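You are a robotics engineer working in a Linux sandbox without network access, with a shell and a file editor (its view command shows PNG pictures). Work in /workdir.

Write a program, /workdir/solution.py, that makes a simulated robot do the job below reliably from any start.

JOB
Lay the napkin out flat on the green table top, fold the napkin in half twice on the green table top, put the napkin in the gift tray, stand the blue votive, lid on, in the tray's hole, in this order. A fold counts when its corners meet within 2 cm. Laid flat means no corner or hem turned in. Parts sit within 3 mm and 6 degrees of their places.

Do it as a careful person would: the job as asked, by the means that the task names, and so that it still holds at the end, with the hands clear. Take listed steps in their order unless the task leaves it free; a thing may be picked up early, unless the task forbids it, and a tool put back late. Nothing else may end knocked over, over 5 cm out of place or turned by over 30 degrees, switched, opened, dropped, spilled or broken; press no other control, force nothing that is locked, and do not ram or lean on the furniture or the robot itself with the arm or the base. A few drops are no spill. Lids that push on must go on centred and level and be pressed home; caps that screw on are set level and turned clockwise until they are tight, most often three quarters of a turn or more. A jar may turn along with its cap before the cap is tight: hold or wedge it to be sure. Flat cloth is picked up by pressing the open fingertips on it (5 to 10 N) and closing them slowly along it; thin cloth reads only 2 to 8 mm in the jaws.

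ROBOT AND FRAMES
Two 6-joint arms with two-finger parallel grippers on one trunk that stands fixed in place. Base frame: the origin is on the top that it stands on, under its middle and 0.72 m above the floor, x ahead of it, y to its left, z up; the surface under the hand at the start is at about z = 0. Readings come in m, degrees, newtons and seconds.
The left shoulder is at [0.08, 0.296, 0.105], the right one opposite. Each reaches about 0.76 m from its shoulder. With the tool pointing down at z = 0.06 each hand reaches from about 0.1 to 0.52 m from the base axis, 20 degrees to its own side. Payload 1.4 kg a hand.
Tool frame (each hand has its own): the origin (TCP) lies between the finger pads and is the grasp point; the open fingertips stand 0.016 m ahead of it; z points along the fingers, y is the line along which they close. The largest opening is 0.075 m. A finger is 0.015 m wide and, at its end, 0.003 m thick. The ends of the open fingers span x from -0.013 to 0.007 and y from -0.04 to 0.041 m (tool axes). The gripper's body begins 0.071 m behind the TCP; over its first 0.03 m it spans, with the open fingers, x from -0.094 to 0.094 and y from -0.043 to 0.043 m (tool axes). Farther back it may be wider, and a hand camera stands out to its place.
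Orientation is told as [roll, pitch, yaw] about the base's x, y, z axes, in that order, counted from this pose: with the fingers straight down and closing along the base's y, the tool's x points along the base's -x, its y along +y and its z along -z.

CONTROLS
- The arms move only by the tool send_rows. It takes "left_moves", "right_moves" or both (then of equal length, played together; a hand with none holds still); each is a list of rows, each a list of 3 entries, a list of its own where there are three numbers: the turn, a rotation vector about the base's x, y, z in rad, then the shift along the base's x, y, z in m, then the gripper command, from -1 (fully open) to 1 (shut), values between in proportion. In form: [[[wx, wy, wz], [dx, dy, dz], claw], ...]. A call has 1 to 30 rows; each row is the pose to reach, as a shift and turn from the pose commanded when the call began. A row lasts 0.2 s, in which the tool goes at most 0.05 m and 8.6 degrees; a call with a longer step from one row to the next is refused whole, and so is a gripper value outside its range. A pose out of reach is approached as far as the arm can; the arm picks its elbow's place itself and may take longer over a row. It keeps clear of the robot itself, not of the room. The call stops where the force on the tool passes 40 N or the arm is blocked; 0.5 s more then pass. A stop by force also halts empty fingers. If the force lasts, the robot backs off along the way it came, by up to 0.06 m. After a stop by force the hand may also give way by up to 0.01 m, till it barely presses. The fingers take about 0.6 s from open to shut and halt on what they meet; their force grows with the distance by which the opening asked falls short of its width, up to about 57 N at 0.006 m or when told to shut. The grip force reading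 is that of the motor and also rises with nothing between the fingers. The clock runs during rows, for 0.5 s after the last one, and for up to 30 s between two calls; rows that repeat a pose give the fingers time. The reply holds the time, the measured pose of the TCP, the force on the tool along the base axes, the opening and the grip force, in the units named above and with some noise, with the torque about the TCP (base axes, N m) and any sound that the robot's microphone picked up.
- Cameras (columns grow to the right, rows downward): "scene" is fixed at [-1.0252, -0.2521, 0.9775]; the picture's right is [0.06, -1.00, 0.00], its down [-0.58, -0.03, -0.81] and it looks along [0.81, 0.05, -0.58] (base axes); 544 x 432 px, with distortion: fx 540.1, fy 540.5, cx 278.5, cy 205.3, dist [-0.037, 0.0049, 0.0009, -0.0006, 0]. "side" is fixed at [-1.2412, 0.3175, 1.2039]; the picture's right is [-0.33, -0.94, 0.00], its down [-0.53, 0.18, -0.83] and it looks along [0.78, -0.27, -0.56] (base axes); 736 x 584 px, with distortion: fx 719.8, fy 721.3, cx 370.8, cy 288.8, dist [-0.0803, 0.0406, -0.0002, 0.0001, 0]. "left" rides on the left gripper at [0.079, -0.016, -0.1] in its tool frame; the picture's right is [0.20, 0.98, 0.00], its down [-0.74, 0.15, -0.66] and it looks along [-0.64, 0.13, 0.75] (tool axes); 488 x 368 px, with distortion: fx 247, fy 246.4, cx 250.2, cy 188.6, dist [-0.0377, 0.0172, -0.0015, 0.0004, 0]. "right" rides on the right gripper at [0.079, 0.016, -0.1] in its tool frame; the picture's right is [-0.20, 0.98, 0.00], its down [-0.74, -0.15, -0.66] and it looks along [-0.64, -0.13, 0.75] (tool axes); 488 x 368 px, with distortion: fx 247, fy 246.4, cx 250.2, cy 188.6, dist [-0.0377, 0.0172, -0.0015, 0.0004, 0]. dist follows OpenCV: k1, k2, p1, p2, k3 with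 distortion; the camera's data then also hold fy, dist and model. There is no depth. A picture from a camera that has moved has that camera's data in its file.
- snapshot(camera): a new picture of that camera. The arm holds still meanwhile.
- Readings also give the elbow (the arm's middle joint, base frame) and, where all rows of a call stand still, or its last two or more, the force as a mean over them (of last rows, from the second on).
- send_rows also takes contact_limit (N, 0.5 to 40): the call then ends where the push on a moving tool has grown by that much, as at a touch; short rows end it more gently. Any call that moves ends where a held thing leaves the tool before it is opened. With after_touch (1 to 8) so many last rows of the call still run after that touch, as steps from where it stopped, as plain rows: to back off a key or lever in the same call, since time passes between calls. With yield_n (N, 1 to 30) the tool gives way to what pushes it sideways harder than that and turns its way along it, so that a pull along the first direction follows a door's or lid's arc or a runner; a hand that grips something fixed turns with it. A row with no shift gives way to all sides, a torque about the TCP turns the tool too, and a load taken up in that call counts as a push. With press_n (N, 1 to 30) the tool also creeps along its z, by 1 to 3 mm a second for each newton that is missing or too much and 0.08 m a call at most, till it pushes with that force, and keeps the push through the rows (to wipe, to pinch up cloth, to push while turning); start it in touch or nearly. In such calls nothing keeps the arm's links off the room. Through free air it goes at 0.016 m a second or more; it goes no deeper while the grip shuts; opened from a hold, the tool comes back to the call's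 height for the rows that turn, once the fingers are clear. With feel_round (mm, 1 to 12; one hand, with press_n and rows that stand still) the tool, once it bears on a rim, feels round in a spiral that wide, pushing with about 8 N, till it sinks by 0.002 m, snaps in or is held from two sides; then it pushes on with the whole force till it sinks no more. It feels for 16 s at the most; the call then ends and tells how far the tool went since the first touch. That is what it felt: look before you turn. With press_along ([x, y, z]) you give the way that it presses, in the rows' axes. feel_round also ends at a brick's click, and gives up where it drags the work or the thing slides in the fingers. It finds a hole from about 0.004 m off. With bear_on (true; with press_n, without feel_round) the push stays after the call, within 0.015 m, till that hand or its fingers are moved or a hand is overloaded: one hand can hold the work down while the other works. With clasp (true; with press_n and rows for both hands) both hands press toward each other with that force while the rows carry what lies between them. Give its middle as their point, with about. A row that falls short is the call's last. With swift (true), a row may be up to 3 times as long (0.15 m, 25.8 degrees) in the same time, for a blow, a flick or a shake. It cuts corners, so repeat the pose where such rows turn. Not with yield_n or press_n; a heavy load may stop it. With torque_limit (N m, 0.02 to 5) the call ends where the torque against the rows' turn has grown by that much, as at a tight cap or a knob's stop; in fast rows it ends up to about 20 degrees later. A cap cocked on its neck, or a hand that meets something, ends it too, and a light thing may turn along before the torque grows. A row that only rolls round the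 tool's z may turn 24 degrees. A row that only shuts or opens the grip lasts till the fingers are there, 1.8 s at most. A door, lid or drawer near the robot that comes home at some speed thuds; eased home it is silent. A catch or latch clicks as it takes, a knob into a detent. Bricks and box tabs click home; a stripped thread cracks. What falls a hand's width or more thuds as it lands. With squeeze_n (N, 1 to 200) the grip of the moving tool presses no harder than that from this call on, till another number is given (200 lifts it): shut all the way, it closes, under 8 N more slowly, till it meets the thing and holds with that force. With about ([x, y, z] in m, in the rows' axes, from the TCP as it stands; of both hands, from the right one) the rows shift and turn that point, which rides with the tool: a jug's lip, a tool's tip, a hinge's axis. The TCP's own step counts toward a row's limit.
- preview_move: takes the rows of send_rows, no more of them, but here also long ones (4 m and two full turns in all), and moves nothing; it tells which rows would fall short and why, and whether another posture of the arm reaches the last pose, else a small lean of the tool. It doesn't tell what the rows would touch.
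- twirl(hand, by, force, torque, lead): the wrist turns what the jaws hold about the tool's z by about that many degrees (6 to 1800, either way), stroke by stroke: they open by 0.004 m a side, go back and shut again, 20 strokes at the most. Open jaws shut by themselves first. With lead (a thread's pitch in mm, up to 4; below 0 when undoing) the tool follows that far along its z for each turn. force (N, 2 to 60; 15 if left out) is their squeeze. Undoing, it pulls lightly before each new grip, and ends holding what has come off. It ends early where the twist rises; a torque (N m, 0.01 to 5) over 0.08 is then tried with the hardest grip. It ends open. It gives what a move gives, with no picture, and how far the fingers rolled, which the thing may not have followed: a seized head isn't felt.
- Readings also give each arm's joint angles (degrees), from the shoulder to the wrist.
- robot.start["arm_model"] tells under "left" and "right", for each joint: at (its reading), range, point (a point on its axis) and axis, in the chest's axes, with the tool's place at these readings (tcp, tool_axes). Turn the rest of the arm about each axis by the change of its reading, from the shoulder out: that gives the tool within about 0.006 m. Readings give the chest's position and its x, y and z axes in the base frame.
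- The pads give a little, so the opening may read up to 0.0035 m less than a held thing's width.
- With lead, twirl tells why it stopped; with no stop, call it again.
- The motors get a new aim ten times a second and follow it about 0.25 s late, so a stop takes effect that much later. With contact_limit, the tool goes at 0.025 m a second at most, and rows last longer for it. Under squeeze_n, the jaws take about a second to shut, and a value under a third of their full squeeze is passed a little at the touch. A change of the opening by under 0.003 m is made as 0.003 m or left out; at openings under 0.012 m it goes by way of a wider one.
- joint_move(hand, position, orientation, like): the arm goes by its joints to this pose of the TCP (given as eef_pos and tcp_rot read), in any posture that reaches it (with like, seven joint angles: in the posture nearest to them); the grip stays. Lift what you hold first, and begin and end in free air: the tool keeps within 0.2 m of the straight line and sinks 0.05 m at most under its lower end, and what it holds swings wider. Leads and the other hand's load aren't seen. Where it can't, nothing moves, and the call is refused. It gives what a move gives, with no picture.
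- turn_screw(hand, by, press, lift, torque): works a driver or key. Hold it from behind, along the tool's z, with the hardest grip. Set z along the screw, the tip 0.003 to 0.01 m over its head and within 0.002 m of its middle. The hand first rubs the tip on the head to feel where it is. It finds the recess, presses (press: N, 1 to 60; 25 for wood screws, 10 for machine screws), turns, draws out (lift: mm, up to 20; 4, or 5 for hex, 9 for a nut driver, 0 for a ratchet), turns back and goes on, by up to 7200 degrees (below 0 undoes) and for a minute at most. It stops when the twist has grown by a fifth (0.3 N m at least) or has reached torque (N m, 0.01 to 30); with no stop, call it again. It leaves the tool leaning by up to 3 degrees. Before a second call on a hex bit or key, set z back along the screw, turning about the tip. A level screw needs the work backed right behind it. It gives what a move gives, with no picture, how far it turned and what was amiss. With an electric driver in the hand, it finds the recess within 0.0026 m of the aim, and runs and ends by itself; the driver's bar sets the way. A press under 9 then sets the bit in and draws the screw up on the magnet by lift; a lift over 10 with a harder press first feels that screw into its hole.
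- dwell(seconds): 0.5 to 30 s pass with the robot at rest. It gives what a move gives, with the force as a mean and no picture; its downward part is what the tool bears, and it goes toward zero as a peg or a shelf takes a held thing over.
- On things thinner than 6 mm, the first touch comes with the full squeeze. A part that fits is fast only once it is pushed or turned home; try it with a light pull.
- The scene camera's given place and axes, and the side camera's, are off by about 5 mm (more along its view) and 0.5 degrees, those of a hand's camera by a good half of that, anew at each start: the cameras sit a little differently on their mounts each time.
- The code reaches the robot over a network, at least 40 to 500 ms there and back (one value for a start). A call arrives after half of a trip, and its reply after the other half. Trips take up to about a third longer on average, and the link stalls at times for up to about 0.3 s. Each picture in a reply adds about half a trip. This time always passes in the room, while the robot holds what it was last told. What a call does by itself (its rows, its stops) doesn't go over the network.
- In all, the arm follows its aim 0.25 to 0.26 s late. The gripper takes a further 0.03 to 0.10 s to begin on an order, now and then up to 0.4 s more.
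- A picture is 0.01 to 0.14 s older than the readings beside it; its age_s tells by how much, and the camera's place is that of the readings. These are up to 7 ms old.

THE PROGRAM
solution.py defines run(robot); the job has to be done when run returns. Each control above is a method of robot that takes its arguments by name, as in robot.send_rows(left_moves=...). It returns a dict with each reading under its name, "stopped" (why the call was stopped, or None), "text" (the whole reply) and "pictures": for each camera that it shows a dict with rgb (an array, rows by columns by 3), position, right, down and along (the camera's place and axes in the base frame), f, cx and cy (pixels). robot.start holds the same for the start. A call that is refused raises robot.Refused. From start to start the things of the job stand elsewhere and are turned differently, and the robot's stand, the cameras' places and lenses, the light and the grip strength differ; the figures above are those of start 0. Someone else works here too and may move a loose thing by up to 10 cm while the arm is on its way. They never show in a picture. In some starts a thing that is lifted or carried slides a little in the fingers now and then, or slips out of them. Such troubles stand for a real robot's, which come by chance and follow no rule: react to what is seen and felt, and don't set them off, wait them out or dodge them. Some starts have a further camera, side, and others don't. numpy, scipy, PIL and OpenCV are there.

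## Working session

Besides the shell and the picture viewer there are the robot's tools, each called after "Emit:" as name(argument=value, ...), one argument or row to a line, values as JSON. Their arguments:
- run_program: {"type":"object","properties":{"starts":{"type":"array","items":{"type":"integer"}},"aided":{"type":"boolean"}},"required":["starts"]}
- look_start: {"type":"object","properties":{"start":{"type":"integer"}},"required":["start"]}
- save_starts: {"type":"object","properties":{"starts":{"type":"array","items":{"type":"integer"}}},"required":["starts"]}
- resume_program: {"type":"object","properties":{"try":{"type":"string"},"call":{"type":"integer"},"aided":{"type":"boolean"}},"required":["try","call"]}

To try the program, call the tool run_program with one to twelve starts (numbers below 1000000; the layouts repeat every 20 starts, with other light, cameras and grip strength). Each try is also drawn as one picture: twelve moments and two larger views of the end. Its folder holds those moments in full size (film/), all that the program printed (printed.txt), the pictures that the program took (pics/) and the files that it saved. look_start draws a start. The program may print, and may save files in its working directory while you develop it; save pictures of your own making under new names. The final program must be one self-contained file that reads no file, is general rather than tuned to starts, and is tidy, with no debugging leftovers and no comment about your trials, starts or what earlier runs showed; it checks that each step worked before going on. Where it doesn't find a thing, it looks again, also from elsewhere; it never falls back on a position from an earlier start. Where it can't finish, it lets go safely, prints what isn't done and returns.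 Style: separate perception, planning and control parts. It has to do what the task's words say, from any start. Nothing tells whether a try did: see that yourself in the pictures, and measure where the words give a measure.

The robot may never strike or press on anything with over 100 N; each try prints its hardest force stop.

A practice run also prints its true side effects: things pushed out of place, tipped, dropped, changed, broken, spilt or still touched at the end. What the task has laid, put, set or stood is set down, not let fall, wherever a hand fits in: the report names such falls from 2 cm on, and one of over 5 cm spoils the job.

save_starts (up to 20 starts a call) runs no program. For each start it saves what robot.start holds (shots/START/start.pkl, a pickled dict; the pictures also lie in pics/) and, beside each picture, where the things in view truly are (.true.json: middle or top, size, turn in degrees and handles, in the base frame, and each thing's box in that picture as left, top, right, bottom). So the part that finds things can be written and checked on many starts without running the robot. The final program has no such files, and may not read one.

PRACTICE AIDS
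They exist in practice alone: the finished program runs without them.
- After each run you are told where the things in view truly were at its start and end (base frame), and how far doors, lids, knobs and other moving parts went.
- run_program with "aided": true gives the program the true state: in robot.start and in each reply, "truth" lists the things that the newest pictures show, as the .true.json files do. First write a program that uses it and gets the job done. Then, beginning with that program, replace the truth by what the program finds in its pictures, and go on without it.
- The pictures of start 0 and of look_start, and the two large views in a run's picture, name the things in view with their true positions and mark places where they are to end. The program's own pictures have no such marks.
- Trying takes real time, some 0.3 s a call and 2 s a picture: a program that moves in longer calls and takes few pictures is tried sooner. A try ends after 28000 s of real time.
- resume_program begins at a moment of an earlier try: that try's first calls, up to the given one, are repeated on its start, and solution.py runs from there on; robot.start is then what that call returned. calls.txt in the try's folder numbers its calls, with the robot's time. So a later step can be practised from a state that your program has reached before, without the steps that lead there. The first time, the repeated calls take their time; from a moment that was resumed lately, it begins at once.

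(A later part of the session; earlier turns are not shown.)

```bash
cd /workdir; ls; ls src lib; wc -l src/* lib/*.py; ls runs | tail -8
```

```text
data
lib
pics
runs
shots
solution.py
src
start0
view
lib:
__pycache__
cam.py
cview.py
dev.py
draw.py
exp.py
fake.py
hs.py
last.py
posefit.py
rob.py
show.py
sv.py
tv.py
x.py

src:
a_head.py
b_kin.py
c_motion.py
d_camera.py
e_viewplan.py
f_colour.py
g_calib.py
h_eyes.py
i_cloth.py
j_grip.py
k_flatplan.py
m_hands.py
p_job.py
    71 src/a_head.py
   245 src/b_kin.py
   175 src/c_motion.py
    82 src/d_camera.py
    46 src/e_viewplan.py
   106 src/f_colour.py
   122 src/g_calib.py
    58 src/h_eyes.py
   176 src/i_cloth.py
   101 src/j_grip.py
    88 src/k_flatplan.py
   144 src/m_hands.py
    51 src/p_job.py
    28 lib/cam.py
    22 lib/cview.py
    38 lib/dev.py
    22 lib/draw.py
    56 lib/exp.py
    40 lib/fake.py
     7 lib/hs.py
     9 lib/last.py
    51 lib/posefit.py
    78 lib/rob.py
    17 lib/show.py
    19 lib/sv.py
    11 lib/tv.py
   104 lib/x.py
  1967 total
027_start4
028_start4
029_start4
030_start4
031_start4
032_start4
033_start4
034_start4
```

```bash
cd /workdir; cat runs/033_start4/solution.py; echo ------; cat lib/x.py; echo -----; cat lib/exp.py; echo ----; cat lib/dev.py
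```

```text
import sys; sys.path.insert(0,'/workdir/lib')
from x import *
FAKE=False
def run(robot):
    J=setup(robot,'013_start4');m,e,H=J.motion,J.eyes,J.hands;e.tag='close'
    P=np.array(e.nap()['own_corners'])[:,:2];P[2,0]+=.025
    a,b=(P[1]+P[2])/2,(P[0]+P[3])/2;line=bearing(P[2]+P[3]-P[0]-P[1])+np.pi/2;c=(a+b)/2+heading(line-np.pi/2)*.003;half=np.linalg.norm(a-b)/2-.018
    g=pair_at(c,line,half,0,.25);pts={h:g[h].point[:2] for h in HANDS};log(pts)
    pinch2(J,pts,pts,{h:g[h].axes for h in HANDS});tighten(J,HANDS)
    t={h:m.tip(h)[0] for h in HANDS};half=np.linalg.norm(t[L]-t[Rr])/2+.003
    al=R(15);C=np.array([.228,-.025]);l1=R(90)+al;E=C-.068*heading(al);on=lambda s:E+s*heading(al);AP={L:.4,Rr:.25}
    w=pair_at(on(.17),l1-R(3),half,.16,.25,.65)
    thru(m,pair_at(c,line,half,.1,.25),pair_at([.26,0],line+al/2,half,.165,.25,.3),w,speed=.15,rest=2);report(m,'top',w);shot(J,'top',L)
    w=pair_at(E,l1,half,.012,AP,.5)
    thru(m,pair_at(on(.137),l1,half,.125,.25,.6),pair_at(on(.022),l1,half,.025,AP,.5),w,speed=.15);report(m,'end',w);shot(J,'end',L,Rr)
    m.go({h:Move(m.aim(h)[0]-at_height(.012*heading(al),0),opening=.024) for h in HANDS},least_rows=4)
    m.go({h:Move(m.aim(h)[0]+at_height(-.02*heading(al),.06)) for h in HANDS})
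    P=both_views(J,'fold1',C,.12)[:,:2]
    if FAKE:P=np.array([C+.078*heading(al)+s*.156*heading(l1) for s in(-1,1,1,-1)])
    line=bearing(P[1]+P[2]-P[0]-P[3])-np.pi/2;far=P.mean(0);c=far-.078*heading(line)+heading(line+np.pi/2)*.003;log(c,np.degrees(line))
    AP={L:R(18),Rr:R(35)};g=pair_at(c,line,.06,0,AP);pts={h:g[h].point[:2] for h in HANDS}
    p=np.array([.2,-.3,.17]);m.travel({Rr:m.arms[Rr].reach(p,m.arms[Rr].easy_axes(p,.7)[None])[0][0]})
    pinch2(J,{L:pts[L]},{L:pts[L]},{L:g[L].axes},opening=.04);tighten(J,[L]);shot(J,'A',L)
    wait=pair_at(c,line,.06,0,AP,R(35))[L].axes;m.go({L:Move(at_height(m.aim(L)[0],.011),wait)});report(m,'wait')
    pinch2(J,{Rr:pts[Rr]},{Rr:pts[Rr]},{Rr:g[Rr].axes},opening=.04);tighten(J,[Rr]);report(m,'B',g);shot(J,'B',Rr)
    t={h:m.tip(h)[0] for h in HANDS};half=np.linalg.norm((t[L]-t[Rr])[:2])/2+.002;c=(t[L]+t[Rr])[:2]/2;log(half)
    w=pair_at(c+[-.005,0],line+R(10),half,.09,{L:R(22),Rr:R(35)},{L:R(25),Rr:0});thru(m,w,speed=.12);report(m,'up',w)
    w=pair_at([.23,-.01],R(55),half,.16,R(32),.2);thru(m,w,speed=.12);report(m,'up',w)
    w=pair_at([.33,0],R(90),half,.16,R(32),.55);thru(m,pair_at([.26,0],R(90),half,.165,R(32),.3),w,speed=.12,rest=2);report(m,'top',w);shot(J,'top2',L)
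    w=pair_at([.16,0],R(90),half,.014,R(30),.45)
    thru(m,pair_at([.297,0],R(90),half,.125,R(30),.5),pair_at([.182,0],R(90),half,.027,R(30),.45),w,speed=.15);report(m,'end',w);shot(J,'end2',L,Rr)
    m.go({h:Move(m.aim(h)[0]-[.012,0,0],opening=.026) for h in HANDS},least_rows=4)
    m.go({h:Move(m.aim(h)[0]+[-.02,SIGN[h]*.02,.06]) for h in HANDS})
    log(spread_of(both_views(J,'fold2',(.23,0),.09)))
------
"""helpers for single experiments"""
from exp import *
def nap(e,cam='scene'):
    e.picture(cam);T=e.nap();P=np.array(T['own_corners']);log('TRUTH',e.tag,e.motion.reply['clock'],T['lies_open'],(1000*P).round().astype(int).tolist());return P
def drag(J,strokes,force=3,yaws=None):
    m,H=J.motion,J.hands
    for h,(a,b) in strokes.items():
        p=at_height(a,.05);arm=m.arms[h];ax=arm.easy_axes(p,arm.facing(p) if yaws is None else yaws[h])
        q,_=arm.follow(p+UP*.04,ax,arm.reach(p,ax[None])[0][0],m.balls(OTHER[h]));m.travel({h:q},0.0,floor=.06)
    m.go({h:Move(at_height(a,.014)) for h,(a,b) in strokes.items()},speed=.12)
    H.touch_down({h:a for h,(a,b) in strokes.items()})
    H.press({h:[Move(at_height(b,m.aim(h)[0][2]))] for h,(a,b) in strokes.items()},force)
    for h in strokes:say(m,h,'dragged')
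    m.go({h:Move(m.aim(h)[0]+UP*.06) for h in strokes},speed=.12)
def view(J,tag,h,c,r):
    J.eyes.tag=tag;J.eyes.look({h:disc_points(c,r)});T=J.eyes.nap();P=np.array(T['own_corners']);log('TRUTH',tag,J.motion.reply['clock'],T['lies_open'],(1000*P).round().astype(int).tolist());return P
def grip_at(J,h,hold,yaw):
    g=Grips(J.motion.arms[h],hold,np.array([yaw]),None);return g.q[0]
def corner_hold(P,i,margin=.01):
    inw=unit(unit(P[(i+1)%4]-P[i])+unit(P[(i-1)%4]-P[i]));return Hold(P[i],bearing(inw),0,margin)
def shot(J,tag,*hs):
    J.eyes.tag=tag
    for h in hs:J.eyes.picture(h)
    T=J.eyes.nap();P=np.array(T['own_corners']);log('TRUTH',tag,J.motion.reply['clock'],T['lies_open'],(1000*P).round().astype(int).tolist());J.eyes.tag='close';return P
def post(J,h,p,ax):
    q,ok=J.motion.arms[h].reach(at_height(p,.004),ax[None]);assert ok[0],(h,p);return q[0]
def iron(J,h,corner,inw,yaw,depth=.05,force=3):
    m,H=J.motion,J.hands;a=corner+depth*heading(inw);ax=tool_axes(yaw);q=post(J,h,a,ax)
    above,_=m.arms[h].follow(at_height(a,.08),ax,q,m.balls(OTHER[h]));m.travel({h:above},0.0,floor=.07)
    m.go({h:Move(at_height(a,.012),ax)},speed=.12);H.touch_down({h:a});z=m.aim(h)[0][2]
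    H.press({h:[Move(at_height(a-s*.0375*heading(inw),z),opening=.075*s) for s in(.33,.66,1)]},force);say(m,h,'ironed')
    m.go({h:Move(m.aim(h)[0]+UP*.08)},speed=.15)
def mid_pinch(J,pts,axs,opening=.036,force=6):
    m,H=J.motion,J.hands
    for h in pts:
        q=post(J,h,pts[h],axs[h]);above,miss=m.arms[h].follow(at_height(pts[h],.08),axs[h],q,m.balls(OTHER[h]));m.travel({h:above},opening,floor=.07)
    m.go({h:Move(at_height(pts[h],.014),axs[h]) for h in pts},speed=.12)
    for h in pts:H.touch_down({h:pts[h]})
    H.press({h:[Move(opening=opening/2),Move(opening=0)] for h in pts},force)
    for h in pts:say(m,h,'pinched')

def both_views(J,tag,c=(.215,0),r=.16):
    J.eyes.tag=tag;J.eyes.look({h:np.array([[c[0]+a*r,c[1]+SIGN[h]*b*r,0] for a,b in[(-1,0),(-1,.5),(-1,1),(-.5,1),(0,1),(.5,1),(1,1),(1,.5),(1,0),(0,.3)]]) for h in HANDS})
    T=J.eyes.nap();P=np.array(T['own_corners']);log('TRUTH',tag,J.motion.reply['clock'],T['lies_open'],(1000*P).round().astype(int).tolist(),(1000*np.linalg.norm(P-np.roll(P,1,0),axis=1)).round());J.eyes.tag='close';return P
def press(J,moves,force,settle=5):
    m=J.motion;paths,_=m.plan(moves,least_rows=3)
    return m.play({h:[(m.aimed_joints(h),m.opening[h])]*settle+p for h,p in paths.items()},rest=1,press_n=force,press_along=[0,0,-1])
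def pinch2(J,starts,ends,axs,opening=.036,force=6):
    m=J.motion;qs={}
    for h in starts:
        qs[h],_=m.arms[h].follow(at_height(starts[h],.07),axs[h],post(J,h,starts[h],axs[h]),None)
    m.travel(qs,opening,floor=.06)
    m.go({h:[Move(tip_over(starts[h],.02,axs[h]),axs[h]),Move(tip_over(starts[h],.006,axs[h]))] for h in starts},speed=.12,least_rows=2)
    for h in starts:say(m,h,'down')
    press(J,{h:[Move(m.aim(h)[0]+at_height(ends[h]-starts[h],0)*s,opening=opening*(1-s)) for s in(.5,1)] for h in starts},force)
    for h in starts:say(m,h,'pinched')
def lean_axes(yaw,apart,toward):
    """lean `apart` about the closing axis, then lean toward"""
    return turn([toward[1],-toward[0],0.])@turn(yaw*UP)@TOOL_DOWN@turn([0,apart,0])
def fold1(J,P,bias=.003):
    m=J.motion
    a,b=(P[1]+P[2])/2,(P[0]+P[3])/2;d=unit(a-b);line=bearing(d);near=heading(line+np.pi/2)
    pts={L:a-.018*d+bias*near,Rr:b+.018*d+bias*near};yaws={L:line-np.pi,Rr:line};AP=-.2
    pinch2(J,pts,pts,{h:lean_axes(yaws[h],AP,(0,0)) for h in HANDS})
    t={h:m.tip(h)[0] for h in HANDS};c0=(t[L]+t[Rr])[:2]/2;half=np.linalg.norm(t[L]-t[Rr])/2+.003
    def at(c,z,sw=0,lean=0):
        return {h:Move(at_height(c+SIGN[h]*half*heading(line+sw),z),lean_axes(yaws[h]+sw,AP,heading(line+sw-np.pi/2)*lean)) for h in HANDS}
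    def thru(*st,**o):return m.go({h:[s[h] for s in st] for h in HANDS},**o)
    sw=R(90)-line;X=lambda x:np.array([x,0.])
    thru(at(c0,.1),at(X(.25),.165,sw,.3),at(X(.335),.16,sw,.6),speed=.15,rest=2);shot(J,'top',L)
    thru(at(X(.30),.125,sw,.6),at(X(.175),.025,sw,.3),at(X(.15),.012,sw,0),speed=.15)
    return half
def fold2(J,c,yaw=0,bias=.007,op=.06):
    m=J.motion;c=np.array(c)+[0,bias]
    pinch2(J,{Rr:c},{Rr:c},{Rr:tool_axes(yaw)},opening=op)
def tighten(J,hs):
    m=J.motion
    for _ in range(3):
        weak=[h for h in hs if m.reading(h,'gripper_force')<35]
        if not weak:break
        m.play({h:[(m.aimed_joints(h),o) for o in(.00375,0,0)] for h in weak})
        for h in weak:say(m,h,'tightened')
def box_of(J,v,c):
    M=ClothMap(c,.25,J.eyes.open_table);M.add(v);b,f=M.rectangle();log('box',(1000*b).round().tolist(),round(f,2),(1000*np.linalg.norm(b-np.roll(b,1,0),axis=1)).round());return b
import os
def variant(name):
    n=0
    while True:
        try: os.makedirs(f'/workdir/data/var/{name}/{n}');log('VARIANT',n);return n
        except FileExistsError: n+=1
def spread_of(P): return round(1000*cdist(P[:,:2],P[:,:2]).max())
def pair_at(c,line,half,z,apart,tilt=0,yawoff=None):
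    """hands on a line through c; left at the + end. tilt: fingers point to the right of the line"""
    out={}
    for h in HANDS:
        g=lambda v:v[h] if isinstance(v,dict) else v
        yaw=line-(np.pi if h==L else 0)+(g(yawoff) if yawoff else 0)
        out[h]=Move(at_height(np.asarray(c)+SIGN[h]*half*heading(line),z),lean_axes(yaw,-g(apart),heading(line-np.pi/2)*g(tilt)))
    return out
def thru(m,*st,**o):
    r=m.go({h:[s[h] for s in st] for h in HANDS},**o)
    if r:log('thru',r)
def report(m,tag,want=None):
    log(tag,'room %.3f'%m.arms[L].room_beside(m.aimed_joints(L),m.balls(Rr)),*[f"{h[0]} {m.aim(h)[0]} z{m.aim(h)[1][:,2]} q{np.degrees(m.aimed_joints(h)).round().astype(int)} dev{np.degrees(np.linalg.norm(turn_vector(want[h].axes@m.aim(h)[1].T))).round() if want else ''}" for h in HANDS])
-----
"""development wrappers: logging of every step"""
from dev import *
import dev
L,Rr=HANDS
class Spy:
    def __init__(s,rb): s.rb=rb;s.start=rb.start;s.Refused=rb.Refused
    def __getattr__(s,k):
        f=getattr(s.rb,k)
        def g(**o):
            r=f(**o)
            st=r.get('stopped');short=[l for l in r.get('text','').split('\n') if 'short' in l or 'keep' in l or 'sound' in l.lower()]
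            if (st and 'contact_limit' not in o) or short: log('   !',k,r.get('clock'),(st or '')[:160],[x[:200] for x in short])
            return r
        return g
def wrapm(obj,name,after,before=None):
    f=getattr(obj,name)
    def g(*a,**k):
        if before:before(*a,**k)
        r=f(*a,**k);after(r,*a,**k);return r
    setattr(obj,name,g)
def setup(robot,resume=None):
    st=robot.start;m=Motion(Spy(robot),MODEL)
    if st['clock']>0:
        K=pickle.load(open(f'/workdir/runs/{resume}/calib.pkl','rb'))
        for h in HANDS:
            o=m.reply[h+'_opening'];m.opening[h]=0 if o<.012 else o
        e=DevEyes.__new__(DevEyes);e.motion=m;e.shots=[];e.tag='';e.truth=st.get('truth');e.tints,room,e.calibration=K
        e.cameras=e.calibration.cameras;e.room=Room(room.table_back,[a.chain.foot for a in m.arms.values()])
        for h,a in e.calibration.arms.items():m.arms[h].offset,m.arms[h].base,m.arms[h].room=a.offset,a.base,e.room
        e.calibration.arms=m.arms
    else: e=DevEyes(m,st)
    J=Job(m,e);H=J.hands;n=[0];clock=lambda:m.reply['clock']
    def pre(*a,**k): e.tag=f's{n[0]}';n[0]+=1
    def sv(M,*a,**k):
        pickle.dump((e.tints,e.room,e.calibration),open('calib.pkl','wb'));T=e.nap();cs=M.corners();out=[]
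        for c in cs:
            t=None
            if T:
                P=np.array(T['own_corners']);G=c.eye+(P-c.eye)*((c.eye[2]-.001)/(c.eye[2]-P[:,2:]));d=np.linalg.norm(G[:,:2]-c.point,axis=1)
                if d.min()<.012:t=int(d.argmin())
            if c.score>.2 or t is not None:out.append(f"{c.score:.2f}{'W' if c.hem else 'O'}{c.hemmed_side}:{t}")
        box,fill=M.rectangle() if M.area>.004 else (np.zeros((4,2)),0)
        log('SURVEY',e.tag,clock(),'views',len(M.views),'area %.2f fill %.2f'%(M.area/.09,fill),np.linalg.norm(box[1:3]-box[:2],axis=1),T and T['lies_open'],*out);e.tag='close'
    wrapm(J,'survey',sv,pre)
    wrapm(H,'look_again',lambda r,h,hold:log('   close',h,r and (1000*(r.point-hold.point)).round(1),r and r.corner and round(r.corner.score,2)))
    wrapm(H,'touch_down',lambda r,P:log('   touch',{h:(1000*m.tip(h)[0][2]).round(1).item() for h in P}))
    def pl(r,h,hold,q):
        ax=m.arms[h].tip(q)[1];log('  pinch',h,clock(),hold.point,'lean %.0f rel %.0f'%(np.degrees(np.arcsin(ax[2,0])),np.degrees(wrap(yaw_of(ax)+np.pi/2-hold.inward,np.pi))),'tip',m.tip(h)[0],m.reply[h+'_opening'],'OK' if r else 'FAIL')
    wrapm(H,'pinch',pl)
    wrapm(H,'spread',lambda r,s:log(' spread done',r,clock()),lambda s:log('SPREAD promise %.2f width %.3f-%.3f edge %.2f cost %.2f'%(s.promise,s.width,s.widest,s.edge,s.carry.cost)))
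    wrapm(H,'streak',lambda r,*a:log(' streak done',r,clock()),lambda h,hold,q:log('STREAK',h,round(hold.corner.score,2)))
    def gl(r,goals,*a,**k):
        if r and 'contact_limit' not in k:log('   go:',r[:60],{h:m.aim(h)[0] for h in goals})
        if k.get('contact_limit')==6:log('   stretch',bool(r),m.tip(L)[0]-m.tip(Rr)[0],m.reply['left_force'],m.reply['right_force'])
    wrapm(m,'go',gl);wrapm(m,'travel',lambda r,h,*a,**k:r and log('   travel:',h,r[:60]))
    return J
----
import pickle, glob, numpy as np, builtins, time, copy
for f in sorted(glob.glob('/workdir/src/[a-y]_*.py')): exec(compile(open(f).read(),f,'exec'))
np.set_printoptions(precision=3,suppress=True,linewidth=170)
S0=pickle.load(open('/workdir/shots/0/start.pkl','rb'));MODEL=S0['arm_model']
R=np.radians
def log(*a,**k):
    with open('log.txt','a') as f: builtins.print(*a,file=f,**k)
def slim(r): return {k:v for k,v in r.items() if k not in('pictures','text','arm_model','truth')}
class DevEyes(Eyes):
    """saves every prepared view"""
    def __init__(s,m,start): s.shots=[];s.tag='start';s.truth=start.get('truth');super().__init__(m,start)
    def picture(s,c):
        r=s.motion.robot.snapshot(camera=c);s.truth=r.get('truth');return s._prepare(c,r['pictures'][c])
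    def _prepare(s,c,p):
        v=super()._prepare(c,p)
        rec=dict(cam=c,tag=s.tag,pic=p,truth=s.truth,state=slim(s.motion.reply),place=v.place,axes=v.axes,free=np.packbits(v.free),tint=v.colours.tint)
        with open('shots.pkl','ab') as f: pickle.dump(rec,f)
        v.index=len(s.shots);s.shots.append(1);return v
    def nap(s):
        for t in s.truth or []:
            if t['name']=='napkin':return t
def load_shots(run):
    out=[]
    with open(f'/workdir/runs/{run}/shots.pkl','rb') as f:
        while True:
            try: out.append(pickle.load(f))
            except EOFError: break
    return out[0] if isinstance(out[0],list) else out
def view_of(s):
    v=View(s['pic'])
    if 'place' in s:
        v.place,v.axes=s['place'],s['axes'];v.free=np.unpackbits(s['free'])[:v.free.size].reshape(v.free.shape)>0
    v.colours=Colours(v,s.get('tint'));return v
def truth_of(s,name='napkin'):
    for t in s['truth'] or []:
        if t['name']==name:return t
def say(m,h,tag=''):
    L=m.reply;log(tag,h,L['clock'],'aim',m.aim(h)[0],'tip',m.tip(h)[0],'F',L[h+'_force'],'open',L[h+'_opening'],L[h+'_gripper_force'],(L['stopped'] or '')[:70])
```

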